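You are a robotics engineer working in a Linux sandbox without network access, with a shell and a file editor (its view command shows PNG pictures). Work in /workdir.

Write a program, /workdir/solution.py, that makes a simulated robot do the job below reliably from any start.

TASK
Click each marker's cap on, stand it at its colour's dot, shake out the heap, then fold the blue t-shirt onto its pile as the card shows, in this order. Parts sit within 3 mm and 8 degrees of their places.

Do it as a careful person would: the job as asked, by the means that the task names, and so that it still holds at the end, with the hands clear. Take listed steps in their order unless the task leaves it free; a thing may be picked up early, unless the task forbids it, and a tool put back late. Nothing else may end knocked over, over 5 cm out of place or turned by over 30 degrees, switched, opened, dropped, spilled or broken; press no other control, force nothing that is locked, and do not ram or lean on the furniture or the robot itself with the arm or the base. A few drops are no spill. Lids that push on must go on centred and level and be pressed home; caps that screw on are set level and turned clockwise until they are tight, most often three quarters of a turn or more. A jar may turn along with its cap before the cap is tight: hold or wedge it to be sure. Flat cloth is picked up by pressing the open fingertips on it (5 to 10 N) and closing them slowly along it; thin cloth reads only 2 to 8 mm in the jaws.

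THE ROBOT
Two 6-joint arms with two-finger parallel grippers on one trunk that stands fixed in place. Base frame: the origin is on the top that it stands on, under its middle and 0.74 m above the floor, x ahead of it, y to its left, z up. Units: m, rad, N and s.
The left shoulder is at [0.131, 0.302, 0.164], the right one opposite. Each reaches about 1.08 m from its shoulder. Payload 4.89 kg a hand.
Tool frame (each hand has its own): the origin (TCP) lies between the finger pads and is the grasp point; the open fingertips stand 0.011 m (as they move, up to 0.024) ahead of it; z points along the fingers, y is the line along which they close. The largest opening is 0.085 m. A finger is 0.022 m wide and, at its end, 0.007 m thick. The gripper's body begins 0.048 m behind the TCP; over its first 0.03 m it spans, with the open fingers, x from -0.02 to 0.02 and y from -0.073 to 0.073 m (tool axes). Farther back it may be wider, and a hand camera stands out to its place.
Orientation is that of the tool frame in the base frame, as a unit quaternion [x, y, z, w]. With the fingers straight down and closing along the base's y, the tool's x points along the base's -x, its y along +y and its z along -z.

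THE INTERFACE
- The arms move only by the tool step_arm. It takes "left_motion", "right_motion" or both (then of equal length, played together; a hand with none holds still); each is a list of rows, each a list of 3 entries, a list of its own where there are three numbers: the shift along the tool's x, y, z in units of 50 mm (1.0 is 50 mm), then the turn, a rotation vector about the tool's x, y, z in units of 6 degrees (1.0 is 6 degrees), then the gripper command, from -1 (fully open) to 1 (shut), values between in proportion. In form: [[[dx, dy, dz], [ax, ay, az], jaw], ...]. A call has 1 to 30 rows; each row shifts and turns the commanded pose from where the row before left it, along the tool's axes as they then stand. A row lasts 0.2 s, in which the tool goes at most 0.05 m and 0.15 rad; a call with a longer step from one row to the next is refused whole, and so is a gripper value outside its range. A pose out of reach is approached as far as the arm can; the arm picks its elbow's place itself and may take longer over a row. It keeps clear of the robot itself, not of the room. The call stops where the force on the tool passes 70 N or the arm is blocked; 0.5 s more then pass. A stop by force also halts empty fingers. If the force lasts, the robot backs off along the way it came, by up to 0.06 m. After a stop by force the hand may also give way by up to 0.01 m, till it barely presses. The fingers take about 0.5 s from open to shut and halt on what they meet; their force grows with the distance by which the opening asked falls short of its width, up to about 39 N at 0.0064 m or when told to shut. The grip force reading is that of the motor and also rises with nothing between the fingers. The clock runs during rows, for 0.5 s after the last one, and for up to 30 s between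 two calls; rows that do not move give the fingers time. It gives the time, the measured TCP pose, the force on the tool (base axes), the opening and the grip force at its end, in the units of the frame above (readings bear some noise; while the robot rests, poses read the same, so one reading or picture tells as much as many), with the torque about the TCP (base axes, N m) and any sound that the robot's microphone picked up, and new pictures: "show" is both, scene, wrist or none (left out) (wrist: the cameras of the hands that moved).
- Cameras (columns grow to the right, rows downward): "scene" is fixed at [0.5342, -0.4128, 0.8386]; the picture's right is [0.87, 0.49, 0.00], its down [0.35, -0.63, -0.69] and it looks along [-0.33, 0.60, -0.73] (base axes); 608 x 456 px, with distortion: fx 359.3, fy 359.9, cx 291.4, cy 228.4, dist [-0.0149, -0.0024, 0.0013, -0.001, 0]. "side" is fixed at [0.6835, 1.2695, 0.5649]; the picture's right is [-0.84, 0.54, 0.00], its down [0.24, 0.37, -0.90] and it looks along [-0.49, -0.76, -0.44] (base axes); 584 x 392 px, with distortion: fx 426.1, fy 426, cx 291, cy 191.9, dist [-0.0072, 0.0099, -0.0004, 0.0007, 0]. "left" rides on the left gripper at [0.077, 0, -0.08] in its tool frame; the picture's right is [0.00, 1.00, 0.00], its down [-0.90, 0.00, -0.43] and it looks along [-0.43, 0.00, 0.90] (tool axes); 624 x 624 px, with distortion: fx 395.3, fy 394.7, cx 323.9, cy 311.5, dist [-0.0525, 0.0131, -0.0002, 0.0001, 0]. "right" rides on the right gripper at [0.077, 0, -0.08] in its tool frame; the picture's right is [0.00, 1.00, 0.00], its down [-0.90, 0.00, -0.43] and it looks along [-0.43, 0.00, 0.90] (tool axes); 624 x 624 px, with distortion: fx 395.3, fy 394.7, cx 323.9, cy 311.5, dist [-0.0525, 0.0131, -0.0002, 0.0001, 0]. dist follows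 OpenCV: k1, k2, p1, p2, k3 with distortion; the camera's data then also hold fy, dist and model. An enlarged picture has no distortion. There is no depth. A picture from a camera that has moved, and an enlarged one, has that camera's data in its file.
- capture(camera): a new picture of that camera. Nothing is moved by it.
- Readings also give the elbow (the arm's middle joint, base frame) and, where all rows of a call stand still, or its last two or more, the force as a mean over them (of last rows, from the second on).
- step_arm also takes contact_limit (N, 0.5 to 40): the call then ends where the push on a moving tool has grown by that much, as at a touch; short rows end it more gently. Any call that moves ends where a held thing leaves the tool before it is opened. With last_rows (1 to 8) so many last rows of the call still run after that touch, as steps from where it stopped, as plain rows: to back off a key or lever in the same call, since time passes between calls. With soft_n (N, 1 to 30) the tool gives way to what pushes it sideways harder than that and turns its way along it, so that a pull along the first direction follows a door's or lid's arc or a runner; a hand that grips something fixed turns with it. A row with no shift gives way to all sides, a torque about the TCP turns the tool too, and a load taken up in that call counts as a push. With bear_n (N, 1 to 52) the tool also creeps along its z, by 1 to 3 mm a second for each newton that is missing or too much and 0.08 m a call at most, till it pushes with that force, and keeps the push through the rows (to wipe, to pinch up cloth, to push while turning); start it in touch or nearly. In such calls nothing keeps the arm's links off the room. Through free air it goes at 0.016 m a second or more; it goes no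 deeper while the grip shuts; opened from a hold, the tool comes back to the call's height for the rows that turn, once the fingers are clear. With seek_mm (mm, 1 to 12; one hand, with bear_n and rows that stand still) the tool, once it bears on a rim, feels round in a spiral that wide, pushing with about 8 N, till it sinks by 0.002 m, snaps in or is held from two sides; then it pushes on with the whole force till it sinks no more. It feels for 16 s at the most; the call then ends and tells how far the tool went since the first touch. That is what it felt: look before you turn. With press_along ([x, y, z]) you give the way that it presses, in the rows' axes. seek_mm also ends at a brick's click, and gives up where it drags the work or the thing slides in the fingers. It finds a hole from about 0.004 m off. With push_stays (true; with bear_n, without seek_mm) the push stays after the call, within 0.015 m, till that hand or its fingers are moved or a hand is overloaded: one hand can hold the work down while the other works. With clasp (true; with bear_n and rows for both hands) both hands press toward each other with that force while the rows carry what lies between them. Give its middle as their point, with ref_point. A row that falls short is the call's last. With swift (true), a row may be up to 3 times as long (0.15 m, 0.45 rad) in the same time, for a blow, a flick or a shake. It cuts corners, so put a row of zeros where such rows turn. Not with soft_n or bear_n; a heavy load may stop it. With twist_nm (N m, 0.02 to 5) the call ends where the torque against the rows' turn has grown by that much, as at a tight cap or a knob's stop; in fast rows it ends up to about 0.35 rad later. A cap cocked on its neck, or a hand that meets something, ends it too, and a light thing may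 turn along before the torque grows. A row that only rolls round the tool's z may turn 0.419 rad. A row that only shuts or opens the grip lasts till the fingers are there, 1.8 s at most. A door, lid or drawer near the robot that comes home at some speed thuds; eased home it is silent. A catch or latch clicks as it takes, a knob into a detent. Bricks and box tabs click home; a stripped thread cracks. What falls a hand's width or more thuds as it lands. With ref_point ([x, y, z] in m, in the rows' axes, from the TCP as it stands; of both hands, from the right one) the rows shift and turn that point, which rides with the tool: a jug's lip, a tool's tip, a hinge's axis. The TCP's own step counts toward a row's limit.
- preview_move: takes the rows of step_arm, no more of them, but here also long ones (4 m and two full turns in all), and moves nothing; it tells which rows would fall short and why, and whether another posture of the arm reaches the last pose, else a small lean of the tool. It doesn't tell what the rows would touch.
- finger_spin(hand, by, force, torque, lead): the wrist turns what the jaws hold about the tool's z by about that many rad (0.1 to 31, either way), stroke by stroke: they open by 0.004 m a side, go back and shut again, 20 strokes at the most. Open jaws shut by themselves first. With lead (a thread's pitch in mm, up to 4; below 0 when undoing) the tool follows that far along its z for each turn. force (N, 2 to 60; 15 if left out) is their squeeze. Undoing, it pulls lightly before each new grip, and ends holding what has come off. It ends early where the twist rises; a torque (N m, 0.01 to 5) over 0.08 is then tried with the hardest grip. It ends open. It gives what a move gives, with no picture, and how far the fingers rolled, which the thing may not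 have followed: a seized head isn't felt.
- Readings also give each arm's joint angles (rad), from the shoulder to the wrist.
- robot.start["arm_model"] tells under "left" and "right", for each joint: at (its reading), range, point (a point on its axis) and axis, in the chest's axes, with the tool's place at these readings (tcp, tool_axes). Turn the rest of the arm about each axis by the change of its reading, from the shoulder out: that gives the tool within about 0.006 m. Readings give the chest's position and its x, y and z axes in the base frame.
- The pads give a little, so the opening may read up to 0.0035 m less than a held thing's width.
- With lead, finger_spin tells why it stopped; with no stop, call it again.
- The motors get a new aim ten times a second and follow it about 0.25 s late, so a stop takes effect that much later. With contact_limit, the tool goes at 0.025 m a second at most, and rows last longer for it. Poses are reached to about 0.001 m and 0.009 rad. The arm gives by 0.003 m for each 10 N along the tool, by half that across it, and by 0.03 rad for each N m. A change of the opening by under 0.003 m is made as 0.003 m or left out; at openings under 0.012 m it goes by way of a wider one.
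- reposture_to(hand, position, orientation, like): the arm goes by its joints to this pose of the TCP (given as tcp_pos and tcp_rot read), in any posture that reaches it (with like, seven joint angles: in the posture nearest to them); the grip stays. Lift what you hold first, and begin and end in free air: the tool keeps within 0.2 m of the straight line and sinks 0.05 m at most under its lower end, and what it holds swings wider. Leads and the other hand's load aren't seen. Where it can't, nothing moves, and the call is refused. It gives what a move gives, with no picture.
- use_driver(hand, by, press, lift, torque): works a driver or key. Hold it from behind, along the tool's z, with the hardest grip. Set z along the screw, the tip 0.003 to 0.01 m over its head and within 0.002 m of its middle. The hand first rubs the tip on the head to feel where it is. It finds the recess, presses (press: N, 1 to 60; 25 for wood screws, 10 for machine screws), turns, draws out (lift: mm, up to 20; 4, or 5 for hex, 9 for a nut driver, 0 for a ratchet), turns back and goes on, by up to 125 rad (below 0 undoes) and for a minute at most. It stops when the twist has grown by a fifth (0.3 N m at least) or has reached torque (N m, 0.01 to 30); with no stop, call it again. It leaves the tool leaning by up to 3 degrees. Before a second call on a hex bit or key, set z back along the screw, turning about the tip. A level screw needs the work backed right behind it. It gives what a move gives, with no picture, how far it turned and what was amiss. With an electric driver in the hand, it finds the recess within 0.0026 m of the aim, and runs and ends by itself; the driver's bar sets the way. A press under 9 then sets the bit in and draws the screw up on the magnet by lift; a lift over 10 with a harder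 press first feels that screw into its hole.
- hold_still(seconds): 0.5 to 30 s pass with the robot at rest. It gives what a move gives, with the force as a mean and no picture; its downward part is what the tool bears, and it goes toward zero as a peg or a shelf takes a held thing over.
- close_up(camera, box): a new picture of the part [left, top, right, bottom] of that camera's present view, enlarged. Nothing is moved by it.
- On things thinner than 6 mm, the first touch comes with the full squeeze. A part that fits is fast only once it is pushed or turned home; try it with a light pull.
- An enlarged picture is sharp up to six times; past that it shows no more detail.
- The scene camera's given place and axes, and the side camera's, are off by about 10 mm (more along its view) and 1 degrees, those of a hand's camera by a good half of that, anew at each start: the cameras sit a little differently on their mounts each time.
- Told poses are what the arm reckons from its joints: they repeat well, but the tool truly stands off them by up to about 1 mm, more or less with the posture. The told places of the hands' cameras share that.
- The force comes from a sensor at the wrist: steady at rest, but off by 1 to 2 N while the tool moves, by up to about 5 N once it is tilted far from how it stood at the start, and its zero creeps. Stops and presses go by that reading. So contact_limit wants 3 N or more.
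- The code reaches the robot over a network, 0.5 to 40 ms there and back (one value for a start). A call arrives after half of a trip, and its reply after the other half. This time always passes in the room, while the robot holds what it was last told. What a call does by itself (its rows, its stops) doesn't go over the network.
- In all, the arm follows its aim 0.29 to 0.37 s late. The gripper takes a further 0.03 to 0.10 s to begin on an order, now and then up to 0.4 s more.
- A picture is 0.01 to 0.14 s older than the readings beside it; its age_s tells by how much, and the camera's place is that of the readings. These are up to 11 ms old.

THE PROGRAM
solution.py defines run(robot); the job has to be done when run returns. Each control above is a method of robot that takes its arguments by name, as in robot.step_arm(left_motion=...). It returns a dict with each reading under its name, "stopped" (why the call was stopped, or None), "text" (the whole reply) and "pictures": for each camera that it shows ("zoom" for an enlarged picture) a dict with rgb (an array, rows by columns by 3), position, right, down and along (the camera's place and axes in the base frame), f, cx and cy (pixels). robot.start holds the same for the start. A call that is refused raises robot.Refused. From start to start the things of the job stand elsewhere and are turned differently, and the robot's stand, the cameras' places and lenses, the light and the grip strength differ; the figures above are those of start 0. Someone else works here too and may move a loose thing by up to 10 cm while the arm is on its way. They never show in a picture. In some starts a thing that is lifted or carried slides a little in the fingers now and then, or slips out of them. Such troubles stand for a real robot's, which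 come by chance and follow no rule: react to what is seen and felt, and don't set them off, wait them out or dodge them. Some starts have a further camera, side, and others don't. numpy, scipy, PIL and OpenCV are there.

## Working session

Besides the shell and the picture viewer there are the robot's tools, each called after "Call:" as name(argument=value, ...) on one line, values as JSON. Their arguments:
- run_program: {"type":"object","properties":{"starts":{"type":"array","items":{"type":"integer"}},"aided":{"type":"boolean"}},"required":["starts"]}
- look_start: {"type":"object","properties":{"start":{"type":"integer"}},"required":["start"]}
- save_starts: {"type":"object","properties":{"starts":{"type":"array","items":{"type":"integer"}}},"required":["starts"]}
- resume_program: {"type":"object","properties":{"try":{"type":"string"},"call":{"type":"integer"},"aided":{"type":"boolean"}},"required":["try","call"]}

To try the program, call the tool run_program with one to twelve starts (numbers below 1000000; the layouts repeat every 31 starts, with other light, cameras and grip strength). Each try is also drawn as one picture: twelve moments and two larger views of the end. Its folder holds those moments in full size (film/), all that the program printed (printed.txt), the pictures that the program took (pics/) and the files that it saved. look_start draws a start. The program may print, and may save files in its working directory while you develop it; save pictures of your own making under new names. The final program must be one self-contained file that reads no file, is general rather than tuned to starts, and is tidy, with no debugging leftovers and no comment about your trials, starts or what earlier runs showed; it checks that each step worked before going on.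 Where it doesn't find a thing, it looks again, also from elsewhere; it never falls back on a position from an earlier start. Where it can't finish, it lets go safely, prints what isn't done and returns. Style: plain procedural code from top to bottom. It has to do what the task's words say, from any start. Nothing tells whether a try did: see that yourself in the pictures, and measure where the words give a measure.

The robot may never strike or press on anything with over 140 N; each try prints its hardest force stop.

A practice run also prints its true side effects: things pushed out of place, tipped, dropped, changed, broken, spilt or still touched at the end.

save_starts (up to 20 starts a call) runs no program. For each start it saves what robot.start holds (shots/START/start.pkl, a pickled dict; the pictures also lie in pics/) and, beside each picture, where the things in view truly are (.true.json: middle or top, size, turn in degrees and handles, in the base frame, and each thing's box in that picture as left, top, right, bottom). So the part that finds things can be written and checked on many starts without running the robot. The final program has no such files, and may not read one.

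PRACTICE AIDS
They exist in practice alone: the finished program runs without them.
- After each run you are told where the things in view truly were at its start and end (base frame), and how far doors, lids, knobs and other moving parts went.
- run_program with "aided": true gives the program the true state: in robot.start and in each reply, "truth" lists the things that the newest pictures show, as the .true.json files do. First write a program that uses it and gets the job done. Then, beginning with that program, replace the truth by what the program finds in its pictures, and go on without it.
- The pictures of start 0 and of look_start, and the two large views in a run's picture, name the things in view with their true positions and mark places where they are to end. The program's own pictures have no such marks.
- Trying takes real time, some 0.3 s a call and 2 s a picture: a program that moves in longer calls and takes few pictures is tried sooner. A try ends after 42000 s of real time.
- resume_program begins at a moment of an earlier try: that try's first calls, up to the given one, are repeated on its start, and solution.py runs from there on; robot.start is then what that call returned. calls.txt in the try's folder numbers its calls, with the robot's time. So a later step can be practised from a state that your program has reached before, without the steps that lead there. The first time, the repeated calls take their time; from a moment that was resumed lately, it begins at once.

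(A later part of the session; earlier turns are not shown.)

```bash
cd /workdir && cat src/cloth.py && cat src/see.py
```

```text
FILM = set()  #D
LAYER = 0.0008
LEANS = np.array([(heading, tilt) for heading in range(0, 360, 20) for tilt in (-30, -15, 0, 15, 30, 45, 58)], float)


def fingers_at(point, R, width=0.0):
    """The tool's place at which the lowest edge of the fingertips is at the point."""
    return np.array(point, float) - R[..., 2] * tip_ahead(width) + R[..., 0] * 0.011 * np.clip(R[..., 2:, 0] / 0.25, -1, 1)


def tip_of(hand):
    p, R = pose(hand)
    return p - fingers_at(np.zeros(3), R, opening(hand))


def lean_of(hand):
    R = pose(hand)[1]
    return np.array([math.atan2(-R[0, 1], R[1, 1]) / DEG + 180, math.asin(R[2, 0]) / DEG])


def options(hand, point, leans, sway):
    """The poses with these leans that bring the fingertips to the point and leave the arm room."""
    R = sway @ Rot.from_euler("ZY", leans * [1, -1], degrees=True).as_matrix() @ tool()
    p = fingers_at(point, R)
    roll, margin, spheres = arm(hand, p, R)
    table = {"p": p, "R": R, "roll": roll, "spheres": spheres, "free": gaps(margin, spheres), "lean": leans}
    return {key: column[table["free"] > 0.003] for key, column in table.items()}


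def cramp(gap):
    return (np.maximum(0.03 - gap, 0) / 0.012) ** 4


def plan(given, closing=None, slant=0.0, spacing=0.09):
    """Legs of tool poses that take each hand's fingertips along its track, with room for both arms. A track's points are (x, y, z)
    or (x, y, z, degrees by which the hand has turned). The hands go on from where they are; or, given the ways in which their fingers
    should close at the second point, they begin at the first."""
    tracks = {h: np.array([np.r_[point, 0][:4] for point in [tip_of(h)] * (closing is None) + list(t)]) for h, t in given.items()}
    lengths = np.max([np.linalg.norm(np.diff(t, axis=0) * [1, 1, 1, 0.002], axis=1) for t in tracks.values()], axis=0)
    marks = np.r_[0, np.cumsum(np.maximum(np.ceil(lengths / spacing), 1))].astype(int)
    points = {h: np.transpose([np.interp(np.arange(marks[-1] + 1), marks, column) for column in t.T]) for h, t in tracks.items()}
    stages, total = [], 0
    for k in range(marks[-1] + 1):
        stage, cost = {}, {}
        for hand in HANDS:
            if hand not in tracks or (k == 0 and closing is None):
                p, R = pose(hand)
                roll, _, spheres = arm(hand, p[None], R[None])
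                stage[hand] = {"p": p[None], "R": R[None], "roll": roll, "spheres": spheres, "free": np.ones(1), "lean": lean_of(hand)[None], "turned": 0}
            else:
                first = lean_of(hand)[0] if closing is None else math.atan2(closing[hand][1], closing[hand][0]) / DEG + 90
                sway = spin(np.cross(Z, closing[hand]), slant) if closing and k <= marks[1] else np.eye(3)
                stage[hand] = options(hand, points[hand][k, :3], LEANS + [first + points[hand][k, 3], 0], sway) | {"turned": points[hand][k, 3]}
            if not len(stage[hand]["p"]):
                raise Stuck("an arm can't reach the shirt")
            cost[hand] = cramp(stage[hand]["free"]) + 0.3 * (stage[hand]["lean"][:, 1] / 30) ** 2
            if hand in tracks and k > 0:
                cost[hand] = cost[hand] + 8 * np.sin((stage[hand]["lean"][:, 0] - first - points[hand][k, 3]) * DEG) ** 2
            if k == marks[1] and hand in (closing or ()):
                cost[hand] = cost[hand] + 2 * (stage[hand]["lean"][:, 1] / 30) ** 2 + 20 * np.cross(stage[hand]["R"][:, :, 1], closing[hand])[:, 2] ** 2
        gap = np.array([apart(spheres, stage["right"]["spheres"]) for spheres in stage["left"]["spheres"]])
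        here = cost["left"][:, None] + cost["right"] + cramp(gap) + 1e6 * (gap < 0.003) * (k > 0 or closing is not None)
        for hand in HANDS * (k > 0):
            now, before = stage[hand], stages[-1][hand]
            change = np.abs((now["lean"] - before["lean"][:, None] - [now["turned"] - before["turned"], 0] + 180) % 360 - 180) / [20, 15]
            jump = (change.max(-1) > 1.6) | (np.abs(now["roll"] - before["roll"][:, None]) > 2)
            ways = total[:, None, :] + (2 * (change ** 2).sum(-1) + 1e6 * jump)[:, :, None]
            now["from"], total = ways.argmin(0).T, ways.min(0).T
        total = total + here
        stages.append(stage)
    i, j = np.unravel_index(total.argmin(), total.shape)
    poses = []
    for stage in stages[::-1]:
        poses.insert(0, {h: (stage[h]["p"][n], stage[h]["R"][n]) for h, n in zip(HANDS, (i, j))})
        if "from" in stage["left"]:
            j = stage["right"]["from"][i, j]
            i = stage["left"]["from"][j, i]
    between = [arm(h, *stacked([q for a, b in zip(poses, poses[1:]) for q in line(a[h], b[h], 3)]))[2] for h in HANDS]
    if spacing > 0.04 and (total.min() >= 1e6 or apart(*between).min() < 0.003):
        return plan(given, closing, slant, 0.03)
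    if total.min() >= 1e6:
        raise Stuck("the arms have no room for a move with the shirt")
    S["plan cost"] = total.min()  #D
    return [[{h: stop[h] for h in tracks} for stop in poses[a:b]] for a, b in zip(np.r_[0, marks[:-1] + 1], marks + 1)][closing is None:]


def follow(legs, step=0.048, **kw):
    """Plays planned legs with the shirt in hand."""
    reply = go(*sum(legs, []), step=step, **kw)
    if any(opening(h) < LAYER for h in legs[0][0]):
        raise Stuck("the shirt slipped out of the fingers")
    return reply


def stroked(track, stroke):
    """The track with two more points: to stroke the edge flat once it is let go, and to rise from it."""
    end = np.r_[track[-1], 0][:4]
    return list(track) + [end + np.r_[stroke, 0], end + np.r_[stroke + 0.07 * Z, 0]]


def lay(legs, step=0.035):
    """Carries the shirt along all but the last two legs, opens the fingers and goes on along those."""
    *carry, stroke, rise = legs
    follow(carry, step)
    film("over", FILM)  #D
    opened = {h: (0.7 * p + 0.3 * stroke[-1][h][0], R, 0.028) for h, (p, R) in carry[-1][-1].items()}
    go(opened | {"rows": 3}, stroke[-1] | {"step": 0.012}, *rise)


def press(poses, width, push):
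    """Lowers the open fingertips to these poses and presses them on the cloth."""
    go(*({h: (p + 0.011 / R[2, 2] * R[:, 2] + above * Z, R, width) for h, (p, R) in poses.items()} | {"step": step} for above, step in [(0.016, 0.035), (0, 0.009)]))
    go({h: pose(h) for h in poses} | {"rows": 3}, bear_n=push)


def slide(moves):
    """Presses on the cloth and draws it along the table; each hand has its spot, its shift and the way along which its fingers stand."""
    hover, down, _ = plan({h: [spot + 0.07 * Z, spot, spot + shift] for h, (spot, shift, _) in moves.items()}, {h: way for h, (_, _, way) in moves.items()})
    approach({h: (p, R, 0.02) for h, (p, R) in hover[0].items()})
    press(down[-1], 0.02, 7)
    go({h: (pose(h)[0] + shift, pose(h)[1]) for h, (_, shift, _) in moves.items()}, step=0.008, bear_n=7)
    say("slide " + " ".join(f"{h[0]}{lean_of(h).round()} {moves[h][1][:2]}" for h in moves))  #D
    release(0.02, moves)


def take(closing, width, layers):
    """Closes the fingertips along the cloth on which they press. A thick edge is pinned by the inner finger
    while the outer one sweeps it up; the hand then leans so that the outer one stays down."""
    film("on", FILM & set(closing))  #D
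    widths, thickness = np.r_[np.linspace(width, 0.015, 2 + int(width / 0.0125)), 0, 0], layers * LAYER
    steps, rows = -np.diff(np.maximum(widths, thickness)) * (layers > 4), {}
    for hand, out in closing.items():
        R, S["jaw"][hand] = pose(hand)[1], 1.0
        turn = R.T @ np.cross(Z, out) * thickness * (1 / 0.024 - 1 / width) / (width - thickness) / (6 * DEG)
        rows[hand + "_motion"] = [[(-R.T @ out * step / 2 / 0.05).tolist(), (turn * step).tolist(), jaw_of(w)] for step, w in zip(steps, widths[1:])]
    call("step_arm", **rows, bear_n=10)
    film("took", FILM & set(closing))  #D


def pinch(tracks, closing, width=0.028, layers=2):
    """Pinches so many layers at the cloth's edge, at the first point of each hand's track, and farther in if it gets too few.
    The fingers close along the given ways out of the cloth. Gives the legs that are planned from there on."""
    hover, down, *legs = plan({h: [t[0] + 0.07 * Z] + t for h, t in tracks.items()}, closing, (layers > 2) * layers * LAYER / max(width, 0.048))
    approach({h: (p, R, width) for h, (p, R) in hover[0].items()})
    for farther in (0, 0.004, 0.009):
        wide = min(width + farther, OPEN)
        if farther:
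            release(0.02, closing)
        press({h: (down[-1][h][0] - farther * out, down[-1][h][1]) for h, out in closing.items()}, wide, 10)
        take(closing, wide, layers)
        say("pinch " + " ".join(f"{h[0]}{lean_of(h).round()}" for h in tracks) + f" cost {S['plan cost']:.0f}")  #D
        closing = {h: out for h, out in closing.items() if opening(h) < (0.65 * layers + 0.4) * LAYER}
        if not closing:
            return legs
    raise Stuck("the fingers didn't get hold of the shirt")


def release(width, hands):
    go({h: (*pose(h), width) for h in hands} | {"rows": 3}, {h: (pose(h)[0] + 0.05 * (tip_of(h)[2] < 0.12) * Z, pose(h)[1]) for h in hands} | {"step": 0.026})


def shake(hands, size, n):
    now = {h: pose(h) for h in hands}
    follow([[{h: (p - Z * down, R) for h, (p, R) in now.items()} for down in [size, 0] * n + [0, 0]]], step=0.14, swift=True)


CELL = 0.002
CORNER, CELLS = np.array([-0.3, -0.35]), (500, 800)
HALF_SHIRT = np.array([(0, 0), (0, 0.17), (0.28, 0.175), (0.268, 0.21), (0.359, 0.274), (0.438, 0.152), (0.473, 0.074), (0.486, 0.06), (0.476, 0)])


def hidden_in(v, pile):
    """Where in the picture the robot, or the pile, hides what lies on the table."""
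    hidden = np.zeros(v["rgb"].shape[:2], np.uint8)
    for hand, side in zip(HANDS, (-1, 1)):
        foot = np.array([at(ARM_BASE * side, z) * [side, 1, 1] for z in (0.03, 0.1, 0.17)])
        for centres, radii in [(arm(hand, *pose(hand))[2], ARM_RADII), hand_balls(*pose(hand), opening(hand)), (foot, np.full(3, 0.072))]:
            for pixel, depth, radius in zip(project(v, centres), (centres - v["place"]) @ v["axes"][:, 2], radii):
                if depth > 1.5 * radius and np.abs(pixel).max() < 2000:
                    cv2.circle(hidden, pixel.astype(int).tolist(), int(6 + 1.12 * v["lens"][0, 0] * radius / depth), 1, -1)
    corners = np.array(list(itertools.product(*(boxes()[4] + [[-0.012], [0.012]]).T)))
    if pile and ((corners - v["place"]) @ v["axes"][:, 2]).min() > 0.02:
        cv2.fillConvexPoly(hidden, cv2.convexHull(project(v, corners).astype(np.int32)), 1)
    return hidden


def glance(hand, pile=True):
    v = snap(hand)
    return dict(v, hidden=hidden_in(v, pile))


def is_blue(rgb):
    a, b = chroma(cv2.GaussianBlur(rgb, (0, 0), 0.8))
    return (b > 0.10) & (b - a > 0.28) & (a < 0.02) & (rgb.max(-1) > 20)


def cloth_map(views, z, limits=(-np.inf, np.inf)):
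    """The shirt as seen from above at the level z, within limits in y: which cells are seen, and how far each lies outside its outline."""
    grid = np.dstack([*(CORNER[:, None, None] + CELL * np.indices(CELLS)), np.full(CELLS, z)])
    rgb, seen = np.zeros((*CELLS, 3), np.uint8), np.zeros(CELLS, bool)
    for v in views:
        new = warp(v, grid, 255 - 255 * v["hidden"]) == 255
        rgb[new & ~seen], seen = warp(v, grid)[new & ~seen], seen | new
    distance, nearest = ndimage.distance_transform_edt(~seen, return_indices=True)
    blue = is_blue(rgb[tuple(nearest)]) & (distance < 0.03 / CELL) & (limits[0] < grid[..., 1]) & (grid[..., 1] < limits[1])
    labels, count = ndimage.label(ndimage.binary_opening(ndimage.binary_fill_holes(ndimage.binary_closing(blue, iterations=2))))
    areas = ndimage.sum(seen, labels, range(1, count + 1)) * CELL ** 2
    if not count or areas.max() < 0.004:
        return None
    body = labels == 1 + areas.argmax()
    outside = np.where(body, 0.5 - ndimage.distance_transform_edt(body), ndimage.distance_transform_edt(~body) - 0.5) * CELL
    return {"rgb": rgb, "seen": seen, "body": body & seen, "outside": outside, "points": CORNER + CELL * np.argwhere(body & seen)}


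def read(m, layer, points):
    return ndimage.map_coordinates(m[layer].astype(np.float32, copy=False), ((np.asarray(points)[..., :2] - CORNER) / CELL).T, order=1, mode="nearest")


def on_shirt(lie, u, w, z=0.0):
    """The point that lies u up from the middle of the hem and w to its right, for a shirt that lies at (x, y, angle)."""
    return at(lie, z) + np.multiply.outer(u, flat(lie[2])) + np.multiply.outer(w, flat(lie[2] - math.pi / 2))


def in_shirt(lie, points):
    offset = np.asarray(points)[..., :2] - lie[:2]
    return offset @ flat(lie[2])[:2], offset @ flat(lie[2] - math.pi / 2)[:2]


def outline(sides):
    """Points (u, w) along these sides of the flat shirt, a centimetre apart, and the way out from each."""
    legs = [(np.linspace(a, b, math.ceil(np.linalg.norm(b - a) / 0.01), endpoint=False), unit((b - a)[::-1] * [-1, 1])) for a, b in zip(HALF_SHIRT, HALF_SHIRT[1:])]
    edge, out = np.vstack([points for points, _ in legs]), np.vstack([np.tile(way, (len(points), 1)) for points, way in legs])
    return np.vstack([edge * [1, s] for s in sides]), np.vstack([out * [1, s] for s in sides])


def refine(m, lie, edge):
    """The lie near this one at which the edge best follows the shirt's outline, and the misses at those of its points that are seen."""
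    seen = read(m, "seen", on_shirt(lie, *edge.T)) > 0.5
    fit = least_squares(lambda x: read(m, "outside", on_shirt(x, *edge[seen].T)), lie, x_scale=[1, 1, 4], diff_step=1e-3, loss="cauchy", f_scale=0.005, max_nfev=30)
    return fit.x, np.where(seen, read(m, "outside", on_shirt(fit.x, *edge.T)), np.nan)


def match(m, edge, out):
    """The lie, anywhere and at any angle, at which the edge best follows the shirt's outline, and its misses."""
    low, high = ((m["points"].min(0) - 0.05 - CORNER) / CELL).astype(int).clip(0), ((m["points"].max(0) + 0.05 - CORNER) / CELL).astype(int)
    signs = np.where(m["body"], 1.0, -1.0 * m["seen"])[low[0]:high[0]:2, low[1]:high[1]:2].astype(np.float32)
    middle, best = edge.mean(0), (-np.inf,)
    for angle in np.arange(0, 360, 5) * DEG:
        kernel = np.zeros((181, 181), np.float32)
        for offset in (-0.03, -0.016, -0.006, 0.006, 0.016):
            cells = np.round(on_shirt((0, 0, angle), *(edge - middle + offset * out).T)[:, :2] / (2 * CELL)).astype(int) + 90
            np.add.at(kernel, tuple(cells.T), 1 if offset < 0 else -1.5)
        scores = cv2.filter2D(np.pad(signs, 1, constant_values=-1), -1, kernel, borderType=cv2.BORDER_REPLICATE)[1:-1, 1:-1]
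        place = CORNER + CELL * (low + 2 * np.array(np.unravel_index(scores.argmax(), scores.shape)))
        best = max(best, (scores.max(), np.r_[on_shirt((*place, angle), *-middle)[:2], angle]), key=lambda b: b[0])
    return refine(m, best[1], edge)


def agreement(misses, within):
    """The share of an edge that lies so near the outline, where unseen points count half."""
    unseen = np.isnan(misses)
    return ((np.abs(misses[~unseen]) < within).sum() + 0.5 * unseen.sum()) / len(misses)


def side_piece(side):
    edge, out = outline([side])
    part = (np.abs(edge[:, 1]) > 0.1) & (edge[:, 0] > 0.02)
    return edge[part], out[part]


def find_print(m):
    """The middle of the yellow and red print on the shirt's front; None if it doesn't show."""
    a, b = chroma(m["rgb"])
    cells = np.argwhere(m["body"] & (m["outside"] < -0.008) & (b - a < np.median((b - a)[m["body"]]) - 0.7))
    return CORNER + CELL * cells.mean(0) if len(cells) * CELL ** 2 > 0.0004 else None


def relief(views, grid):
    """The cloth's height over a millimetre grid: the level at which the views agree best on its grain."""
    grains, levels, scores = [], np.arange(0.02, 0.125, 0.001), []
    for v in views:
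        light = np.log(v["rgb"].sum(-1, dtype=np.float32) + 20)
        grain = cv2.GaussianBlur(light, (0, 0), 0.8) - cv2.GaussianBlur(light, (0, 0), 3)
        grains.append(grain / np.sqrt(cv2.GaussianBlur(grain ** 2, (0, 0), 4) + 1e-6) * (1 - v["hidden"]))
    for z in levels:
        laid = np.array([warp(v, grid + z * Z, grain) for v, grain in zip(views, grains)])
        scores.append(cv2.GaussianBlur(laid.sum(0) ** 2 - (laid ** 2).sum(0), (0, 0), 5))
    return ndimage.median_filter(levels[np.argmax(scores, axis=0)], 11)


def find_collar(m, lie):
    """The lie near this one at which the shirt's neck follows the outline, and how well it does."""
    edge, out = outline([1, -1])
    neck = np.abs(edge[:, 1]) < 0.085
    edge, neck = edge[neck & (edge[:, 0] > 0.4)], on_shirt(lie, 0.476, 0)
    best = (np.inf,)
    for angle in lie[2] + np.arange(-14, 15, 2) * DEG:
        origins = on_shirt((*neck[:2], angle), *np.meshgrid(np.arange(-0.06, 0.061, 0.003) - 0.476, np.arange(-0.04, 0.041, 0.003))).reshape(-1, 1, 3)
        misses = read(m, "outside", (origins + on_shirt((0, 0, angle), *edge.T)).reshape(-1, 3)).reshape(len(origins), -1)
        scores = np.minimum(np.abs(misses), 0.01).mean(1) + 0.002 * (angle - lie[2]) ** 2
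        best = min(best, (scores.min(), np.r_[origins[scores.argmin(), 0, :2], angle]), key=lambda b: b[0])
    return best[1], best[0]
```

```bash
cd /workdir && cat src/base.py src/main.py src/b1.py src/dbg.py && cat all.py lg2.py dev.sh
```

```text
import itertools
import math
import numpy as np
import cv2
from scipy import ndimage
from scipy.optimize import least_squares
from scipy.spatial.transform import Rotation as Rot

HANDS = ("left", "right")
X, Y, Z = np.eye(3)
DEG = math.pi / 180
OTHER = {"left": "right", "right": "left"}
OPEN = 0.085
ARM_BASE = np.array([0.06, -0.42, 0.164])
CAMERA = np.array([0.077, 0.0, -0.08])
COLOURS = ("red", "yellow", "green", "purple")
BLOCK_TOP = 0.049
S = {}


class Stuck(Exception):
    pass


def attempt(step, *facts):
    """Does a step that may fail, and tells whether it went through."""
    try:
        step(*facts)
    except Stuck as trouble:
        print(f"Setback: {trouble}.")
        failed(trouble)  #D
        return False
    return True


def unit(v):
    v = np.asarray(v, float)
    return v / max(np.linalg.norm(v), 1e-12)


def vec(x, y, z):
    return np.array([x, y, z], float)


def at(p, z):
    return vec(p[0], p[1], z)


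def flat(angle):
    return vec(math.cos(angle), math.sin(angle), 0)


def spin(axis, angle):
    return cv2.Rodrigues(unit(axis) * angle)[0]


def frame(z, y):
    z = unit(z)
    y = np.asarray(y, float)
    y = unit(y - z * (y @ z))
    return np.column_stack([np.cross(y, z), y, z])


def tool(heading=0.0, tilt=0.0):
    """Fingers leaning from straight down toward the heading (degrees); the camera rides on the heading's side."""
    return spin(Z, heading * DEG) @ spin(Y, -tilt * DEG) @ frame(-Z, -Y)


def begin(robot):
    S.update(robot=robot, last=robot.start, heard="", rods={}, held={}, failures=0, dice=np.random.default_rng(0), shift=np.zeros(3), jaw={h: -1.0 for h in HANDS}, mount={h: np.zeros(6) for h in HANDS},
             table=np.array([[-0.28, -0.53], [0.52, 0.95]]))
    S["block moved"], S["pile moved"] = np.zeros((2, 3))


def call(name, **kw):
    try:
        reply = getattr(S["robot"], name)(**kw)
    except S["robot"].Refused as refusal:
        raise Stuck(f"a call was refused: {refusal}")
    if "left_tcp_pos" in reply:
        S["last"], S["heard"] = reply, reply.get("heard") or S["heard"]
    return reply


def pose(hand):
    r = S["last"]
    return np.array(r[hand + "_tcp_pos"], float), Rot.from_quat(r[hand + "_tcp_rot"]).as_matrix()


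def opening(hand):
    return S["last"][hand + "_gripper_width"]


def force(hand):
    return np.array(S["last"][hand + "_contact_force"], float)


def jaw_of(width):
    return float(np.clip(1 - 2 * width / OPEN, -1, 1))


def tip_ahead(width):
    return float(np.interp(width, [0, 0.02, 0.04, 0.06, OPEN], [0.0235, 0.024, 0.022, 0.018, 0.010]))


def line(a, b, n):
    (p, R), (q, Q) = a[:2], b[:2]
    w = Rot.from_matrix(R.T @ Q).as_rotvec()
    return [(p + (q - p) * k / n, R @ Rot.from_rotvec(w * k / n).as_matrix(), *b[2:]) for k in range(1, n + 1)]


def rows_between(a, b, step, turn):
    return int(max(1, math.ceil(np.linalg.norm(b[0] - a[0]) / step), math.ceil(Rot.from_matrix(a[1].T @ b[1]).magnitude() / turn)))


def play(paths, **kw):
    count = max(len(p) for p in paths.values())
    rows = {}
    for hand, path in paths.items():
        path = list(path) + [path[-1]] * (count - len(path))
        p, R = pose(hand)
        rows[hand] = []
        for q, Q, *width in path:
            if width:
                S["jaw"][hand] = jaw_of(width[0])
            rows[hand].append([(R.T @ (q - p) / 0.05).tolist(), (Rot.from_matrix(R.T @ Q).as_rotvec() / (6 * DEG)).tolist(), S["jaw"][hand]])
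            p, R = q, Q
    for i in range(0, count, 30):
        reply = call("step_arm", **{h + "_motion": r[i:i + 30] for h, r in rows.items()}, **kw)
        if reply["stopped"] and "contact_limit" in kw:
            return reply
        if reply["stopped"]:
            raise Stuck("a move was stopped: " + reply["stopped"])
    if "out of reach" in reply["text"] and any(np.linalg.norm(pose(h)[0] - path[-1][0]) > 0.012 for h, path in paths.items()):
        raise Stuck("an arm fell short of its goal")
    return reply


def through(stops, step=0.048, turn=0.145):
    """Rows for both hands through a list of stops; each stop maps hands to (place, axes[, opening])."""
    hands = [h for h in HANDS if any(h in s for s in stops)]
    now = {h: pose(h) for h in hands}
    paths = {h: [] for h in hands}
    for stop in stops:
        goal = {h: (np.array(stop[h][0], float), *stop[h][1:]) if h in stop else now[h][:2] for h in hands}
        n = max(rows_between(now[h], goal[h], stop.get("step", step), turn) for h in hands)
        for h in hands:
            paths[h] += line(now[h], goal[h], max(n, stop.get("rows", 1)))
        now = goal
    return paths


def go(*stops, step=0.048, turn=0.145, **kw):
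    goal = {h: kw.pop(h) for h in HANDS if h in kw}
    return play(through(list(stops) or [goal], step, turn), **kw)


def put_block_back():
    """Slides the marker block to where it stood at first, and looks whether the markers still stand in it."""
    approach({"left": ASIDE, "right": (*rest(), OPEN)})
    find_block()
    slide_block(np.zeros(3))
    for colour in COLOURS:
        if (colour, "standing") in S["rods"] and not stands(colour):
            del S["rods"][colour, "standing"]


def let_go():
    attempt(put_shirt_down)
    attempt(release, 0.04, HANDS)
    attempt(approach, {"left": ASIDE, "right": (*PARK["right"], OPEN)})


def run(robot):
    begin(robot)
    prepare()  #D
    folded = False
    if attempt(set_up_cameras) or attempt(set_up_cameras):
        attempt(place_markers)
        folded = not loose_markers() and attempt(fold_shirt)
        attempt(put_block_back)
        if folded and loose_markers():
            attempt(place_markers)
            attempt(put_block_back)
    for colour in loose_markers():
        print(f"Not done: the {colour} marker doesn't stand capped at its dot.")
    if not folded:
        print("Not done: the blue t-shirt isn't folded onto its pile.")
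    let_go()
    print("RESULT", loose_markers(), folded, S["last"]["time"])  #D


def run(robot):
    global V
    begin(robot)
    V = {"slide": (4, 7)[START % 2], "heap": (188, 197), "bulge": 0.05, "time": 290}
    if START in (1, 6):
        V["heap"] = (60 * START, 60 * START + 1)
    S["dice"] = np.random.default_rng(START)
    def job():
        quick_setup()
        pretend_slid()
        try:
            fold_shirt()
        except Stuck:
            inspect()
    guarded(job)

import time as _time, os as _os, re as _re, builtins as _b
_T0 = _time.time()
_m = _re.search(r"start(\d+)", _os.getcwd())
START = int(_m.group(1)) if _m else int(_os.environ.get("START", 0))
np.set_printoptions(precision=3, suppress=True, linewidth=200)
_LOG = open("log.txt", "w") if _m else None


def print(*a, **k):
    _b.print(*a, file=_LOG, flush=True)


def say(tag=""):
    r = S["last"]
    print(f"[{tag}] t={r['time']} wall={_time.time() - _T0:.0f}", *[f"| {h[0]} {np.round(r[h + '_tcp_pos'], 3).tolist()} F{r[h + '_contact_force']} w{r[h + '_gripper_width']:.4f}" for h in HANDS])


def shot(*cams):
    out = None
    for c in cams:
        r = S["robot"].capture(camera=c)
        for t in r.get("truth") or []:
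            if t["name"] == "blue t-shirt":
                out = t
    if out:
        print("   truth", out["own_corners"], out["neck"], out["lies_open"], out["top_z"])
    return out


_call = call


def call(name, **kw):
    r = _call(name, **kw)
    extra = [l for l in r["text"].splitlines() if not _re.match(r"(time|left_|right_|chest|stopped in row|left joints|right joints|head pan|stops so far)", l)]
    if extra and _LOG:
        print("   ##", name, " | ".join(extra)[:300], [np.round(np.r_[r[h + "_tcp_pos"], r[h + "_tcp_rot"]], 3).tolist() for h in HANDS] if "meet" in r["text"] else "")
    return r


import pickle as _pickle
_count = [0]
_snap = snap
TRUTH = [None]


def snap(hand, tag=""):
    r = S["robot"].capture(camera=hand)
    v = view(r["pictures"][hand], hand)
    t = [t for t in r.get("truth") or [] if t["name"] == "blue t-shirt"]
    TRUTH[0] = t[0] if t else None
    v["truth"] = r.get("truth")
    if tag:
        _count[0] += 1
        if t:
            print("   truth", tag, t[0].get("own_corners"), t[0].get("neck"), t[0].get("lies_open"), t[0].get("top_z"))
        if _LOG:
            _pickle.dump(dict(v=v, truth=TRUTH[0], shift=S["shift"], poses={h: pose(h) for h in HANDS}, all=r.get("truth")), open(f"v{_count[0]:02d}_{tag}.pkl", "wb"))
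    return v


def fake_markers():
    for colour in COLOURS:
        S["rods"][colour, "standing"] = dict(kind="standing", colour=colour, length=0.142, centre=at(S["dots"][colour] - 0.0283 * X, 0.088), axis=Z)


def quick_setup():
    if _LOG:
        set_up_cameras()
    else:
        T = {t["name"]: t for t in S["robot"].start["truth"]}
        S["shift"] = at(np.array(T["class board"]["centre"][:2]) - [0.285, -0.002], 0)
        S["table"] = np.array([[-0.33, -0.63], [0.52, 0.80]]) + S["shift"][:2]
        S["dots"] = {c: vec(0.1475, 0.048 + 0.04 * k, 0.049) + S["shift"] for k, c in enumerate(COLOURS)}
        park("left"); park("right")
    fake_markers()


def keep(tag, views):
    _count[0] += 1
    t = TRUTH[0]
    say(tag)
    if t:
        print("   truth", tag, {k: v for k, v in t.items() if k not in ("name", "box", "centre")})
    if _LOG:
        _pickle.dump(dict(views=views, v=views and views[0], truth=t, shift=S["shift"], mount=S["mount"], poses={h: pose(h) for h in HANDS}), open(f"v{_count[0]:02d}_{tag}.pkl", "wb"))


def resume_setup(path):
    d = _pickle.load(open("/workdir/runs/" + path, "rb"))
    S["shift"] = d["shift"]
    S["table"] = np.array([[-0.33, -0.63], [0.52, 0.80]]) + S["shift"][:2]
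    for v in d["views"]:
        place, axes = v["told"]
        S["mount"][v["hand"]] = np.r_[axes.T @ (v["place"] - place), cv2.Rodrigues(axes.T @ v["axes"])[0].ravel()]
    S["mount"].update(d.get("mount", {}))
    S["dots"] = {c: vec(0.1475, 0.048 + 0.04 * k, 0.049) + S["shift"] for k, c in enumerate(COLOURS)}
    fake_markers()
    pretend_slid()
    for h in HANDS:
        S["jaw"][h] = 1.0 if opening(h) < 0.012 else jaw_of(opening(h))


def pretend_slid():
    S["block moved"] = -Y * max(0, S["shift"][1] - 0.01 - S["shift"][0] / 3)
    for rod in S["rods"].values():
        rod["centre"] = rod["centre"] + S["block moved"]


_FILM = []


def film(tag, cams=HANDS, box=(130, 190, 520, 580)):
    if not _LOG or not cams:
        return
    for c in sorted(cams, key=str):
        if c in HANDS:
            im = S["robot"].capture(camera=c)["pictures"][c]["rgb"][box[1]:box[3], box[0]:box[2]]
        else:
            im = S["robot"].close_up(camera=c[0], box=list(c[1]))["pictures"]["zoom"]["rgb"]
        im = cv2.resize(np.ascontiguousarray(im[:, :, ::-1]), (260, 260), interpolation=cv2.INTER_AREA)
        cv2.putText(im, f"{tag} {c[0]}"[:30], (3, 14), 0, 0.45, (0, 255, 255), 1)
        _FILM.append(im)
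    n = 6
    rows = _FILM + [np.zeros_like(_FILM[0])] * (-len(_FILM) % n)
    cv2.imwrite("sheet.png", np.vstack([np.hstack(rows[i:i + n]) for i in range(0, len(rows), n)]))


RUN = int(_re.search(r"runs/(\d+)", _os.getcwd()).group(1)) if _m else int(_os.environ.get("RUN", 0))


def old_map(path, z=0.003):
    resume_setup(path)
    return cloth_map(_pickle.load(open("/workdir/runs/" + path, "rb"))["views"], z)


def guarded(f):
    try:
        f()
    except Exception as e:
        import traceback
        print("CRASH", traceback.format_exc()[-700:])
        say("end")


def truth(tag, hand="left"):
    snap(hand)
    t = TRUTH[0]
    print("   truth", tag, *(f"{h[0]} {tip_of(h)} {lean_of(h).round()}" for h in HANDS), *([t["own_corners"][:2], t["neck"], t["top_z"]] if t else []))


def oblique():
    approach({"right": lookout("right", vec(0.35, 0.081, 0.06) + S["shift"], 0.36, (100, 120, 80), ASIDE, (65, 55))})
    v = snap("right")
    if _LOG:
        cv2.imwrite("oblique.png", v["rgb"][:, :, ::-1])


def more_views(tag):
    views = []
    for heading, tilt in [(180, 25), (150, 12), (105, 25)]:
        approach({"right": lookout("right", vec(0.35, 0.081, 0.06) + S["shift"], 0.33, (heading, heading + 15), ASIDE, (tilt, tilt + 10))})
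        views.append(glance("right", False))
    keep(tag, views)


def failed(e):
    import traceback
    print("STUCK", e, [f.name for f in traceback.extract_tb(e.__traceback__)][1:], S["last"]["time"])


def true_rods(tag):
    r = S["robot"].capture(camera="scene")
    print("   true", tag, *[f"{t['name']} {t['centre']} {t.get('tilt')}" for t in r.get("truth") or [] if "marker" in t["name"]], sep=" | ")


V = {}


def prepare():
    S["dice"] = np.random.default_rng(START)
"""all.py run...: per run one row: top views of the kept stages, the pile view and the oblique view"""
from tsee import *
import os
n=310; rows=[]; only=os.environ.get('ONLY','')
for r in sys.argv[1:]:
  for dr in sorted(glob.glob(f'runs/{r}*')):
    ims=[]
    for f in sorted(glob.glob(dr+'/v*.pkl')):
        tag=os.path.basename(f)[4:-4]
        if (only and not any(o in tag for o in only.split(','))) or (not only and tag in ('dragged','hang','heap','tail')): continue
        d=pickle.load(open(f,'rb')); setup(d); t=d['truth'] or {}; pile='pile' in tag; size=''
        if pile: c,half,z=np.array([0.35,0.081])+d['shift'][:2],0.17,0.07
        else:
            m=cloth_map(d['views'][::-1],0.005)
            if m is None: continue
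            c=(m['points'].min(0)+m['points'].max(0))/2; half=max(np.ptp(m['points'],axis=0).max()/2+0.02,0.16); z=0.005
            rr=cv2.minAreaRect((m['points']*1000).astype(np.float32)); size=f" {min(rr[1]):.0f}x{max(rr[1]):.0f}"
        g=np.dstack([*np.meshgrid(c[0]+np.linspace(-half,half,n),c[1]+np.linspace(-half,half,n),indexing='ij'),np.full((n,n),z)])
        im=np.zeros((n,n,3),np.uint8)
        for v in d['views'][::-1 if pile else 1]:
            ok=warp(v,g,255-255*v['hidden']*(not pile))==255; im[ok]=warp(v,g)[ok]
        im=np.ascontiguousarray(im[:,:,::-1]); px=lambda p: tuple(int(x) for x in (((np.array(p[:2])-c)/half/2+0.5)*n)[::-1])
        if pile: cv2.rectangle(im,px(c-[0.122,0.1075]),px(c+[0.122,0.1075]),(0,255,255),1)
        for p in t.get('own_corners',[])[:2]+[t.get('neck',c)]: cv2.circle(im,px(p),2,(0,0,255),-1)
        for k,s in enumerate([f[5:-4].replace('start',''),f"top {t.get('top_z')} open {t.get('lies_open')}{size}"]): cv2.putText(im,s,(3,12+13*k),0,0.4,(0,255,255),1)
        ims.append(im)
    if os.path.exists(dr+'/oblique.png') and (not only or 'pile' in only): ims.append(cv2.resize(cv2.imread(dr+'/oblique.png')[60:420,140:500],(n,n),interpolation=cv2.INTER_AREA))
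    rows.append(ims)
W=int(os.environ.get('W',0)) or min(max(len(r) for r in rows),6)
blank=np.zeros((n,n,3),np.uint8)
flat_=sum(rows,[]) if os.environ.get('W') else sum([r+[blank]*(-len(r)%W) for r in rows],[])
flat_+=[blank]*(-len(flat_)%W)
cv2.imwrite('tmp/a.png',np.vstack([np.hstack(flat_[i:i+W]) for i in range(0,len(flat_),W)]))
import glob,re,sys
for r in sys.argv[1:]:
  for d in sorted(glob.glob(f'runs/{r}*')):
    out=[]
    for l in open(d+'/log.txt').read().splitlines():
        if l.startswith('   truth'): continue
        if m:=re.match(r'open \[.*?([\d.]+)\s*\] .*\] ([\d.]+) print ([\d.]+) \| 1 (-?\d+) ([\d.]+) \| -1 (-?\d+) ([\d.]+)',l): out.append(f"\n  <{m[2]}{'u' if float(m[3])>4 else 'd'} {m[4]}:{m[5]} {m[6]}:{m[7]}>")
        elif m:=re.match(r'\[pinch (.*) cost (\d+)\] t=([\d.]+).*w([\d.]+) \|.*w([\d.]+)',l): out.append('P'+','.join(f"{h}{int(float(t))}={float(m[4 if h=='l' else 5])*1e4:.0f}" for h,t in re.findall(r'([lr])\[\s*\S+\s+(\S+?)\]',m[1]))+f"@{float(m[3]):.0f}")
        elif m:=re.match(r'\[slide (.*)\] t=',l): out.append('S'+','.join(f"{(float(a)**2+float(b)**2)**.5*1e3:.0f}" for a,b in re.findall(r'\] \[\s*(\S+)\s+(\S+?)\s*\]',m[1])))
        elif m:=re.match(r'length ([\d.]+) span ([\d.]+)',l): out.append(f"L{float(m[1]):.2f}/{float(m[2]):.2f}")
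        elif m:=re.match(r'check (-?1) .*\] (.*)',l): out.append(f"chk[{m[2]}]")
        elif m:=re.match(r'neck off (\[.*?\])',l): out.append("neck"+m[1])
        elif m:=re.match(r'heights (\S+) (\S+) .*?\((\d+)\).*?\((\d+)\)\) low (\S+) collar (\S+)',l): out.append("H"+"/".join(f"{float(m[k])*1e3:.0f}" for k in (1,2,5,6))+f"({m[3]},{m[4]})")
        elif re.match('STUCK|CRASH|failed|on pile|Trace',l): out.append('!'+re.sub(r"'|fold_shirt', |; the commanded pose is now the measured one|a move was stopped: ","",l)[:150]+'!')
    print('==',d[5:],' '.join(out))
./mk.sh base.py kin.py cam.py dbg.py rods.py markers.py cloth.py see.py shirt.py ${1:-main.py}
```

```bash
cd /workdir && python lg2.py 073 | cut -c1-220
```

```text
== 073_start0 Pl0=44@426 Pr15=23@461 L0.44/0.48 
  <0.00u 88:1.00 130:0.65> Pr30=16,l15=21@513 
  <0.76d 314:0.71 251:0.73> Pl0=21@555 Pr-15=21@588 L0.60/0.59 
  <0.00u 13:0.48 3:0.97> Pl15=39@648 Pr-1=23@677 L0.59/0.60 !STUCK the shirt isnt folded [fold_shirt] 696.6!
== 073_start10 !STUCK the fingers met something on their way down [click_cap, pick] 60.0! Pl0=60@520 Pr15=20@557 L0.46/0.48 
  <0.00u 91:1.00 130:0.59> Pr15=24,l-30=15@608 
  <0.77d 102:0.78 100:0.84> S31,2 S34,0 
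  <0.80d 103:0.89 98:0.97> S18,1 S12,0 
  <0.80d 103:0.92 99:1.00> Pr30=20,l15=20@725 
  <0.00u 109:0.79 257:0.73> Pr31=20,l15=41@764 
  <0.83d 105:0.98 103:0.83> S16,9 S9,2 !STUCK the shirt isnt folded [fold_shirt] 816.7!
== 073_start12 !STUCK there is no room to look [add_view, lookout] 63.7! Pl-1=53@514 Pr15=19@552 L0.44/0.48 
  <0.00u 91:1.00 133:0.63> Pr16=25,l15=43@601 
  <0.95d 100:1.00 101:1.00> Pr15=28,l45=15@636 chk[0.91 0.99 -0.005 0.016] Pr0=25,l15=47@663 chk[0.84 1.00 -0.002 0.015] Pr1=19,l15=28@695 Pr1=59,l15=28@706 neck[-0.003  0.008] Pl0=53,r-14=81@764 H75/84/68/67(9,0) !on pi
== 073_start13 !STUCK a cap or marker isnt in the fingers [click_cap, pick, check_hold] 64.1! Pl0=64@491 Pr15=23@525 L0.45/0.49 
  <0.00u 91:0.92 58:0.67> Pr45=20,l-30=17@586 
  <0.98d 99:0.63 96:0.95> Pr15=43,l58=20@628 chk[0.66 0.82 -0.004 0.065] Pr0=23,l0=43@660 chk[0.83 0.93 -0.002 0.035] Pr0=32,l15=49@702 neck[-0.01  0.  ] Pl0=81,r-15=75@761 H77/90/64/61(19,30) !on pile [-0.115  0.117 -0.
== 073_start17 Pl0=61@500 Pr15=41@540 !STUCK the shirt slipped out of the fingers [shake_out, follow]! 
  <0.00d 139:0.59 335:0.52> Pl0=24@600 Pr0=20@635 L0.53/0.51 
  <0.00d 75:0.71 14:0.62> Pr16=20,l15=20@693 
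  <0.00d 312:0.92 329:0.49> Pl0=17@732 Pr0=20@764 L0.52/0.52 !STUCK the shirt isnt folded [fold_shirt] 786.8!
== 073_start22 !STUCK a cap or marker is no longer where it was [click_cap, move_into_the_open, pick] 177.9! Pl0=48@530 Pr15=28@571 !STUCK the shirt slipped out of the fingers [shake_out, follow]! !STUCK the arms have no
== 073_start25 !STUCK an arm fell short of its goal [click_cap, move_into_the_open, pick, go, play] 282.1! !STUCK an arm fell short of its goal [step_aside, travel, play] 283.1! Pl0=59@540 Pr15=16@576 L0.39/0.46 
  <0.00u 113:0.57 125:0.43> Pl0=23@638 Pr-30=29@669 L0.60/0.56 
  <0.00d 312:0.54 185:0.60> Pl15=29@725 Pr0=16@752 L0.49/0.47 
  <0.00d 183:0.63 220:0.76> Pl0=23@808 Pr-15=20@842 L0.45/0.46 !STUCK the shirt isnt folded [fold_shirt] 863.3!
== 073_start27 !STUCK a cap or marker isnt in the fingers [click_cap, pick, check_hold] 58.0! Pl0=59@506 Pr15=23@542 L0.46/0.47 
  <0.00u 91:0.84 130:0.59> Pr30=26,l-31=20@594 
  <0.80d 102:0.90 102:0.94> S16,2 
  <0.83d 102:0.90 102:0.94> S13,2 
  <0.87d 102:0.90 102:0.94> Pr30=23,l45=20@680 chk[0.66 0.91 -0.005 0.022] Pr15=33,l-15=20@713 chk[0.76 0.97 -0.001 0.016] Pr17=59,l16=26@754 neck[-0.    -0.014] Pl0=76,r-14=76@817 H74/102/54/69(0,13) H75/84/57/71(106,73
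== 073_start29 Pl0=43@467 Pr15=23@501 L0.45/0.50 
  <0.00u 96:1.00 231:0.46> Pr30=29,l15=20@556 
  <0.89d 96:0.98 97:0.88> Pr15=23,l45=20@595 chk[0.75 0.95 -0.003 0.021] Pr-15=32,l-15=29@626 chk[0.79 1.00 -0.002 0.013] Pr31=43,l0=23@670 Pr31=43,l0=49@681 neck[-0.02   0.009] Pl-1=84,r-14=67@740 H73/112/52/57(14,158) 
== 073_start3 !STUCK a cap or marker is no longer where it was [click_cap, move_into_the_open, pick] 175.2! !STUCK a cap or marker is no longer where it was [click_cap, move_into_the_open, pick] 309.5! Pl0=32@559 Pr15=23
  <0.00u 94:1.00 132:0.62> Pr15=64,l15=17@645 
  <0.92d 98:1.00 101:0.97> Pr15=23,l45=12@684 Pr15=23,l45=20@695 chk[0.88 0.96 -0.003 0.019] Pr15=35,l-15=43@725 chk[0.73 0.95 -0.005 0.022] Pr15=29,l15=41@761 neck[-0.014  0.002] Pl0=64,r-14=67@816 H79/110/70/77(197,13)
== 073_start30 !STUCK stopped in row 22 (right hand): the held thing left the tool [click_cap, move_into_the_open, lay_down, travel, play] 286.4! Pl0=69@510 Pr15=24@544 L0.45/0.49 
  <0.00u 90:0.92 234:0.46> Pr30=15,l15=21@598 
  <0.91d 103:0.87 103:0.97> Pr30=24,l30=15@639 chk[0.79 0.96 -0.011 0.021] Pr15=24,l-15=33@667 chk[0.90 0.97 -0.002 0.017] Pr30=69,l15=33@710 neck[-0.011  0.009] Pl0=84,r-14=69@768 H73/96/61/58(195,158) H73/95/61/59(193,
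== 073_start4 !STUCK a cap or marker is no longer where it was [click_cap, move_into_the_open, pick] 183.6! !STUCK a cap or marker isnt in the fingers [click_cap, pick, check_hold] 253.5! Pl0=0@590 Pl0=20@597 Pr15=24@634
  <0.00u 94:0.83 134:0.59> Pr31=24,l15=65@692 
  <0.93d 99:0.92 101:0.95> Pr30=20,l45=24@726 chk[0.67 0.75 -0.009 0.029] !STUCK a sides fold isnt straight [fold, fold_side]! 
  <0.54d 98:0.95 248:0.70> Pr15=24,l15=27@766 
  <0.00u 106:0.83 255:0.70> Pr30=27,l15=61@807 
  <0.88d 104:0.98 103:0.94> Pr30=20,l45=27@844 chk[0.61 0.83 -0.005 0.029] Pr15=24,l-15=31@871 chk[0.84 0.96 -0.005 0.020] Pr17=71,l16=68@909 neck[-0.    -0.024] Pl-1=85,r-15=68@970 H75/104/66/62(130,0) H74/106/64/61(131
```

```bash
cd /workdir && ONLY=flat W=6 python all.py 073
```

```text
(no output)
```

View /workdir/tmp/a.png

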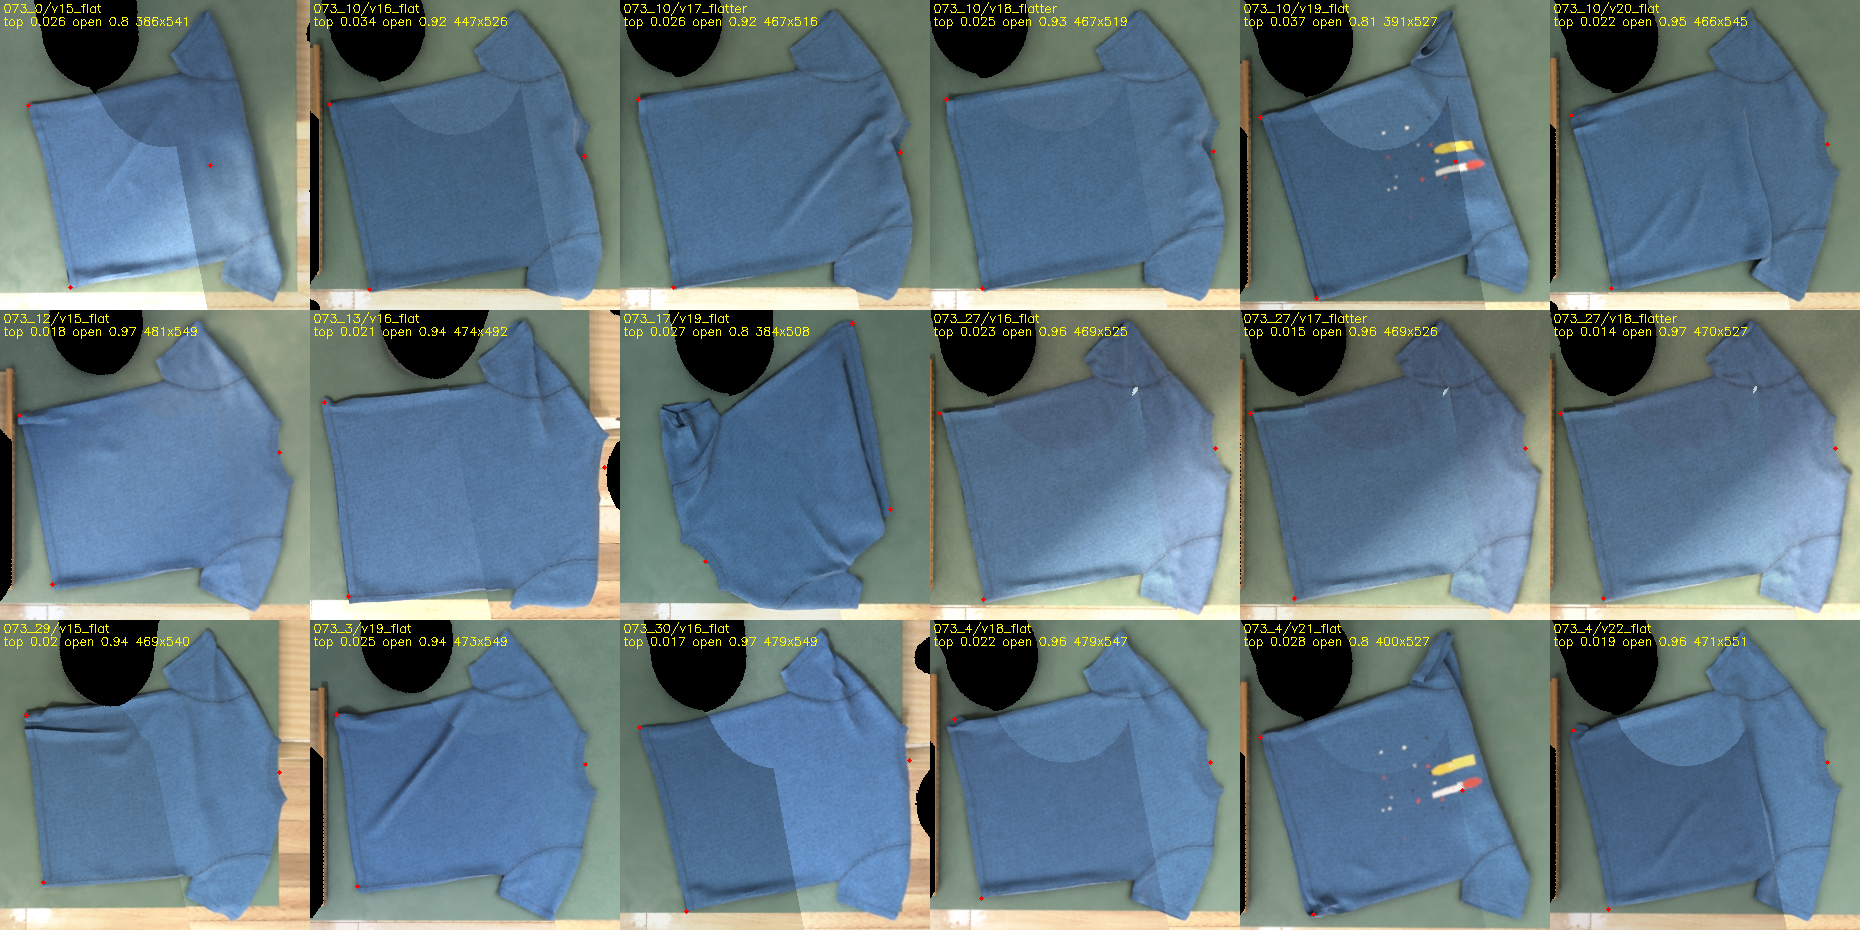

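```bash
cd /workdir && ONLY=one,strip,pile python all.py 073_start12 073_start13 073_start27 073_start29 073_start3 073_start4
```

```text
(no output)
```

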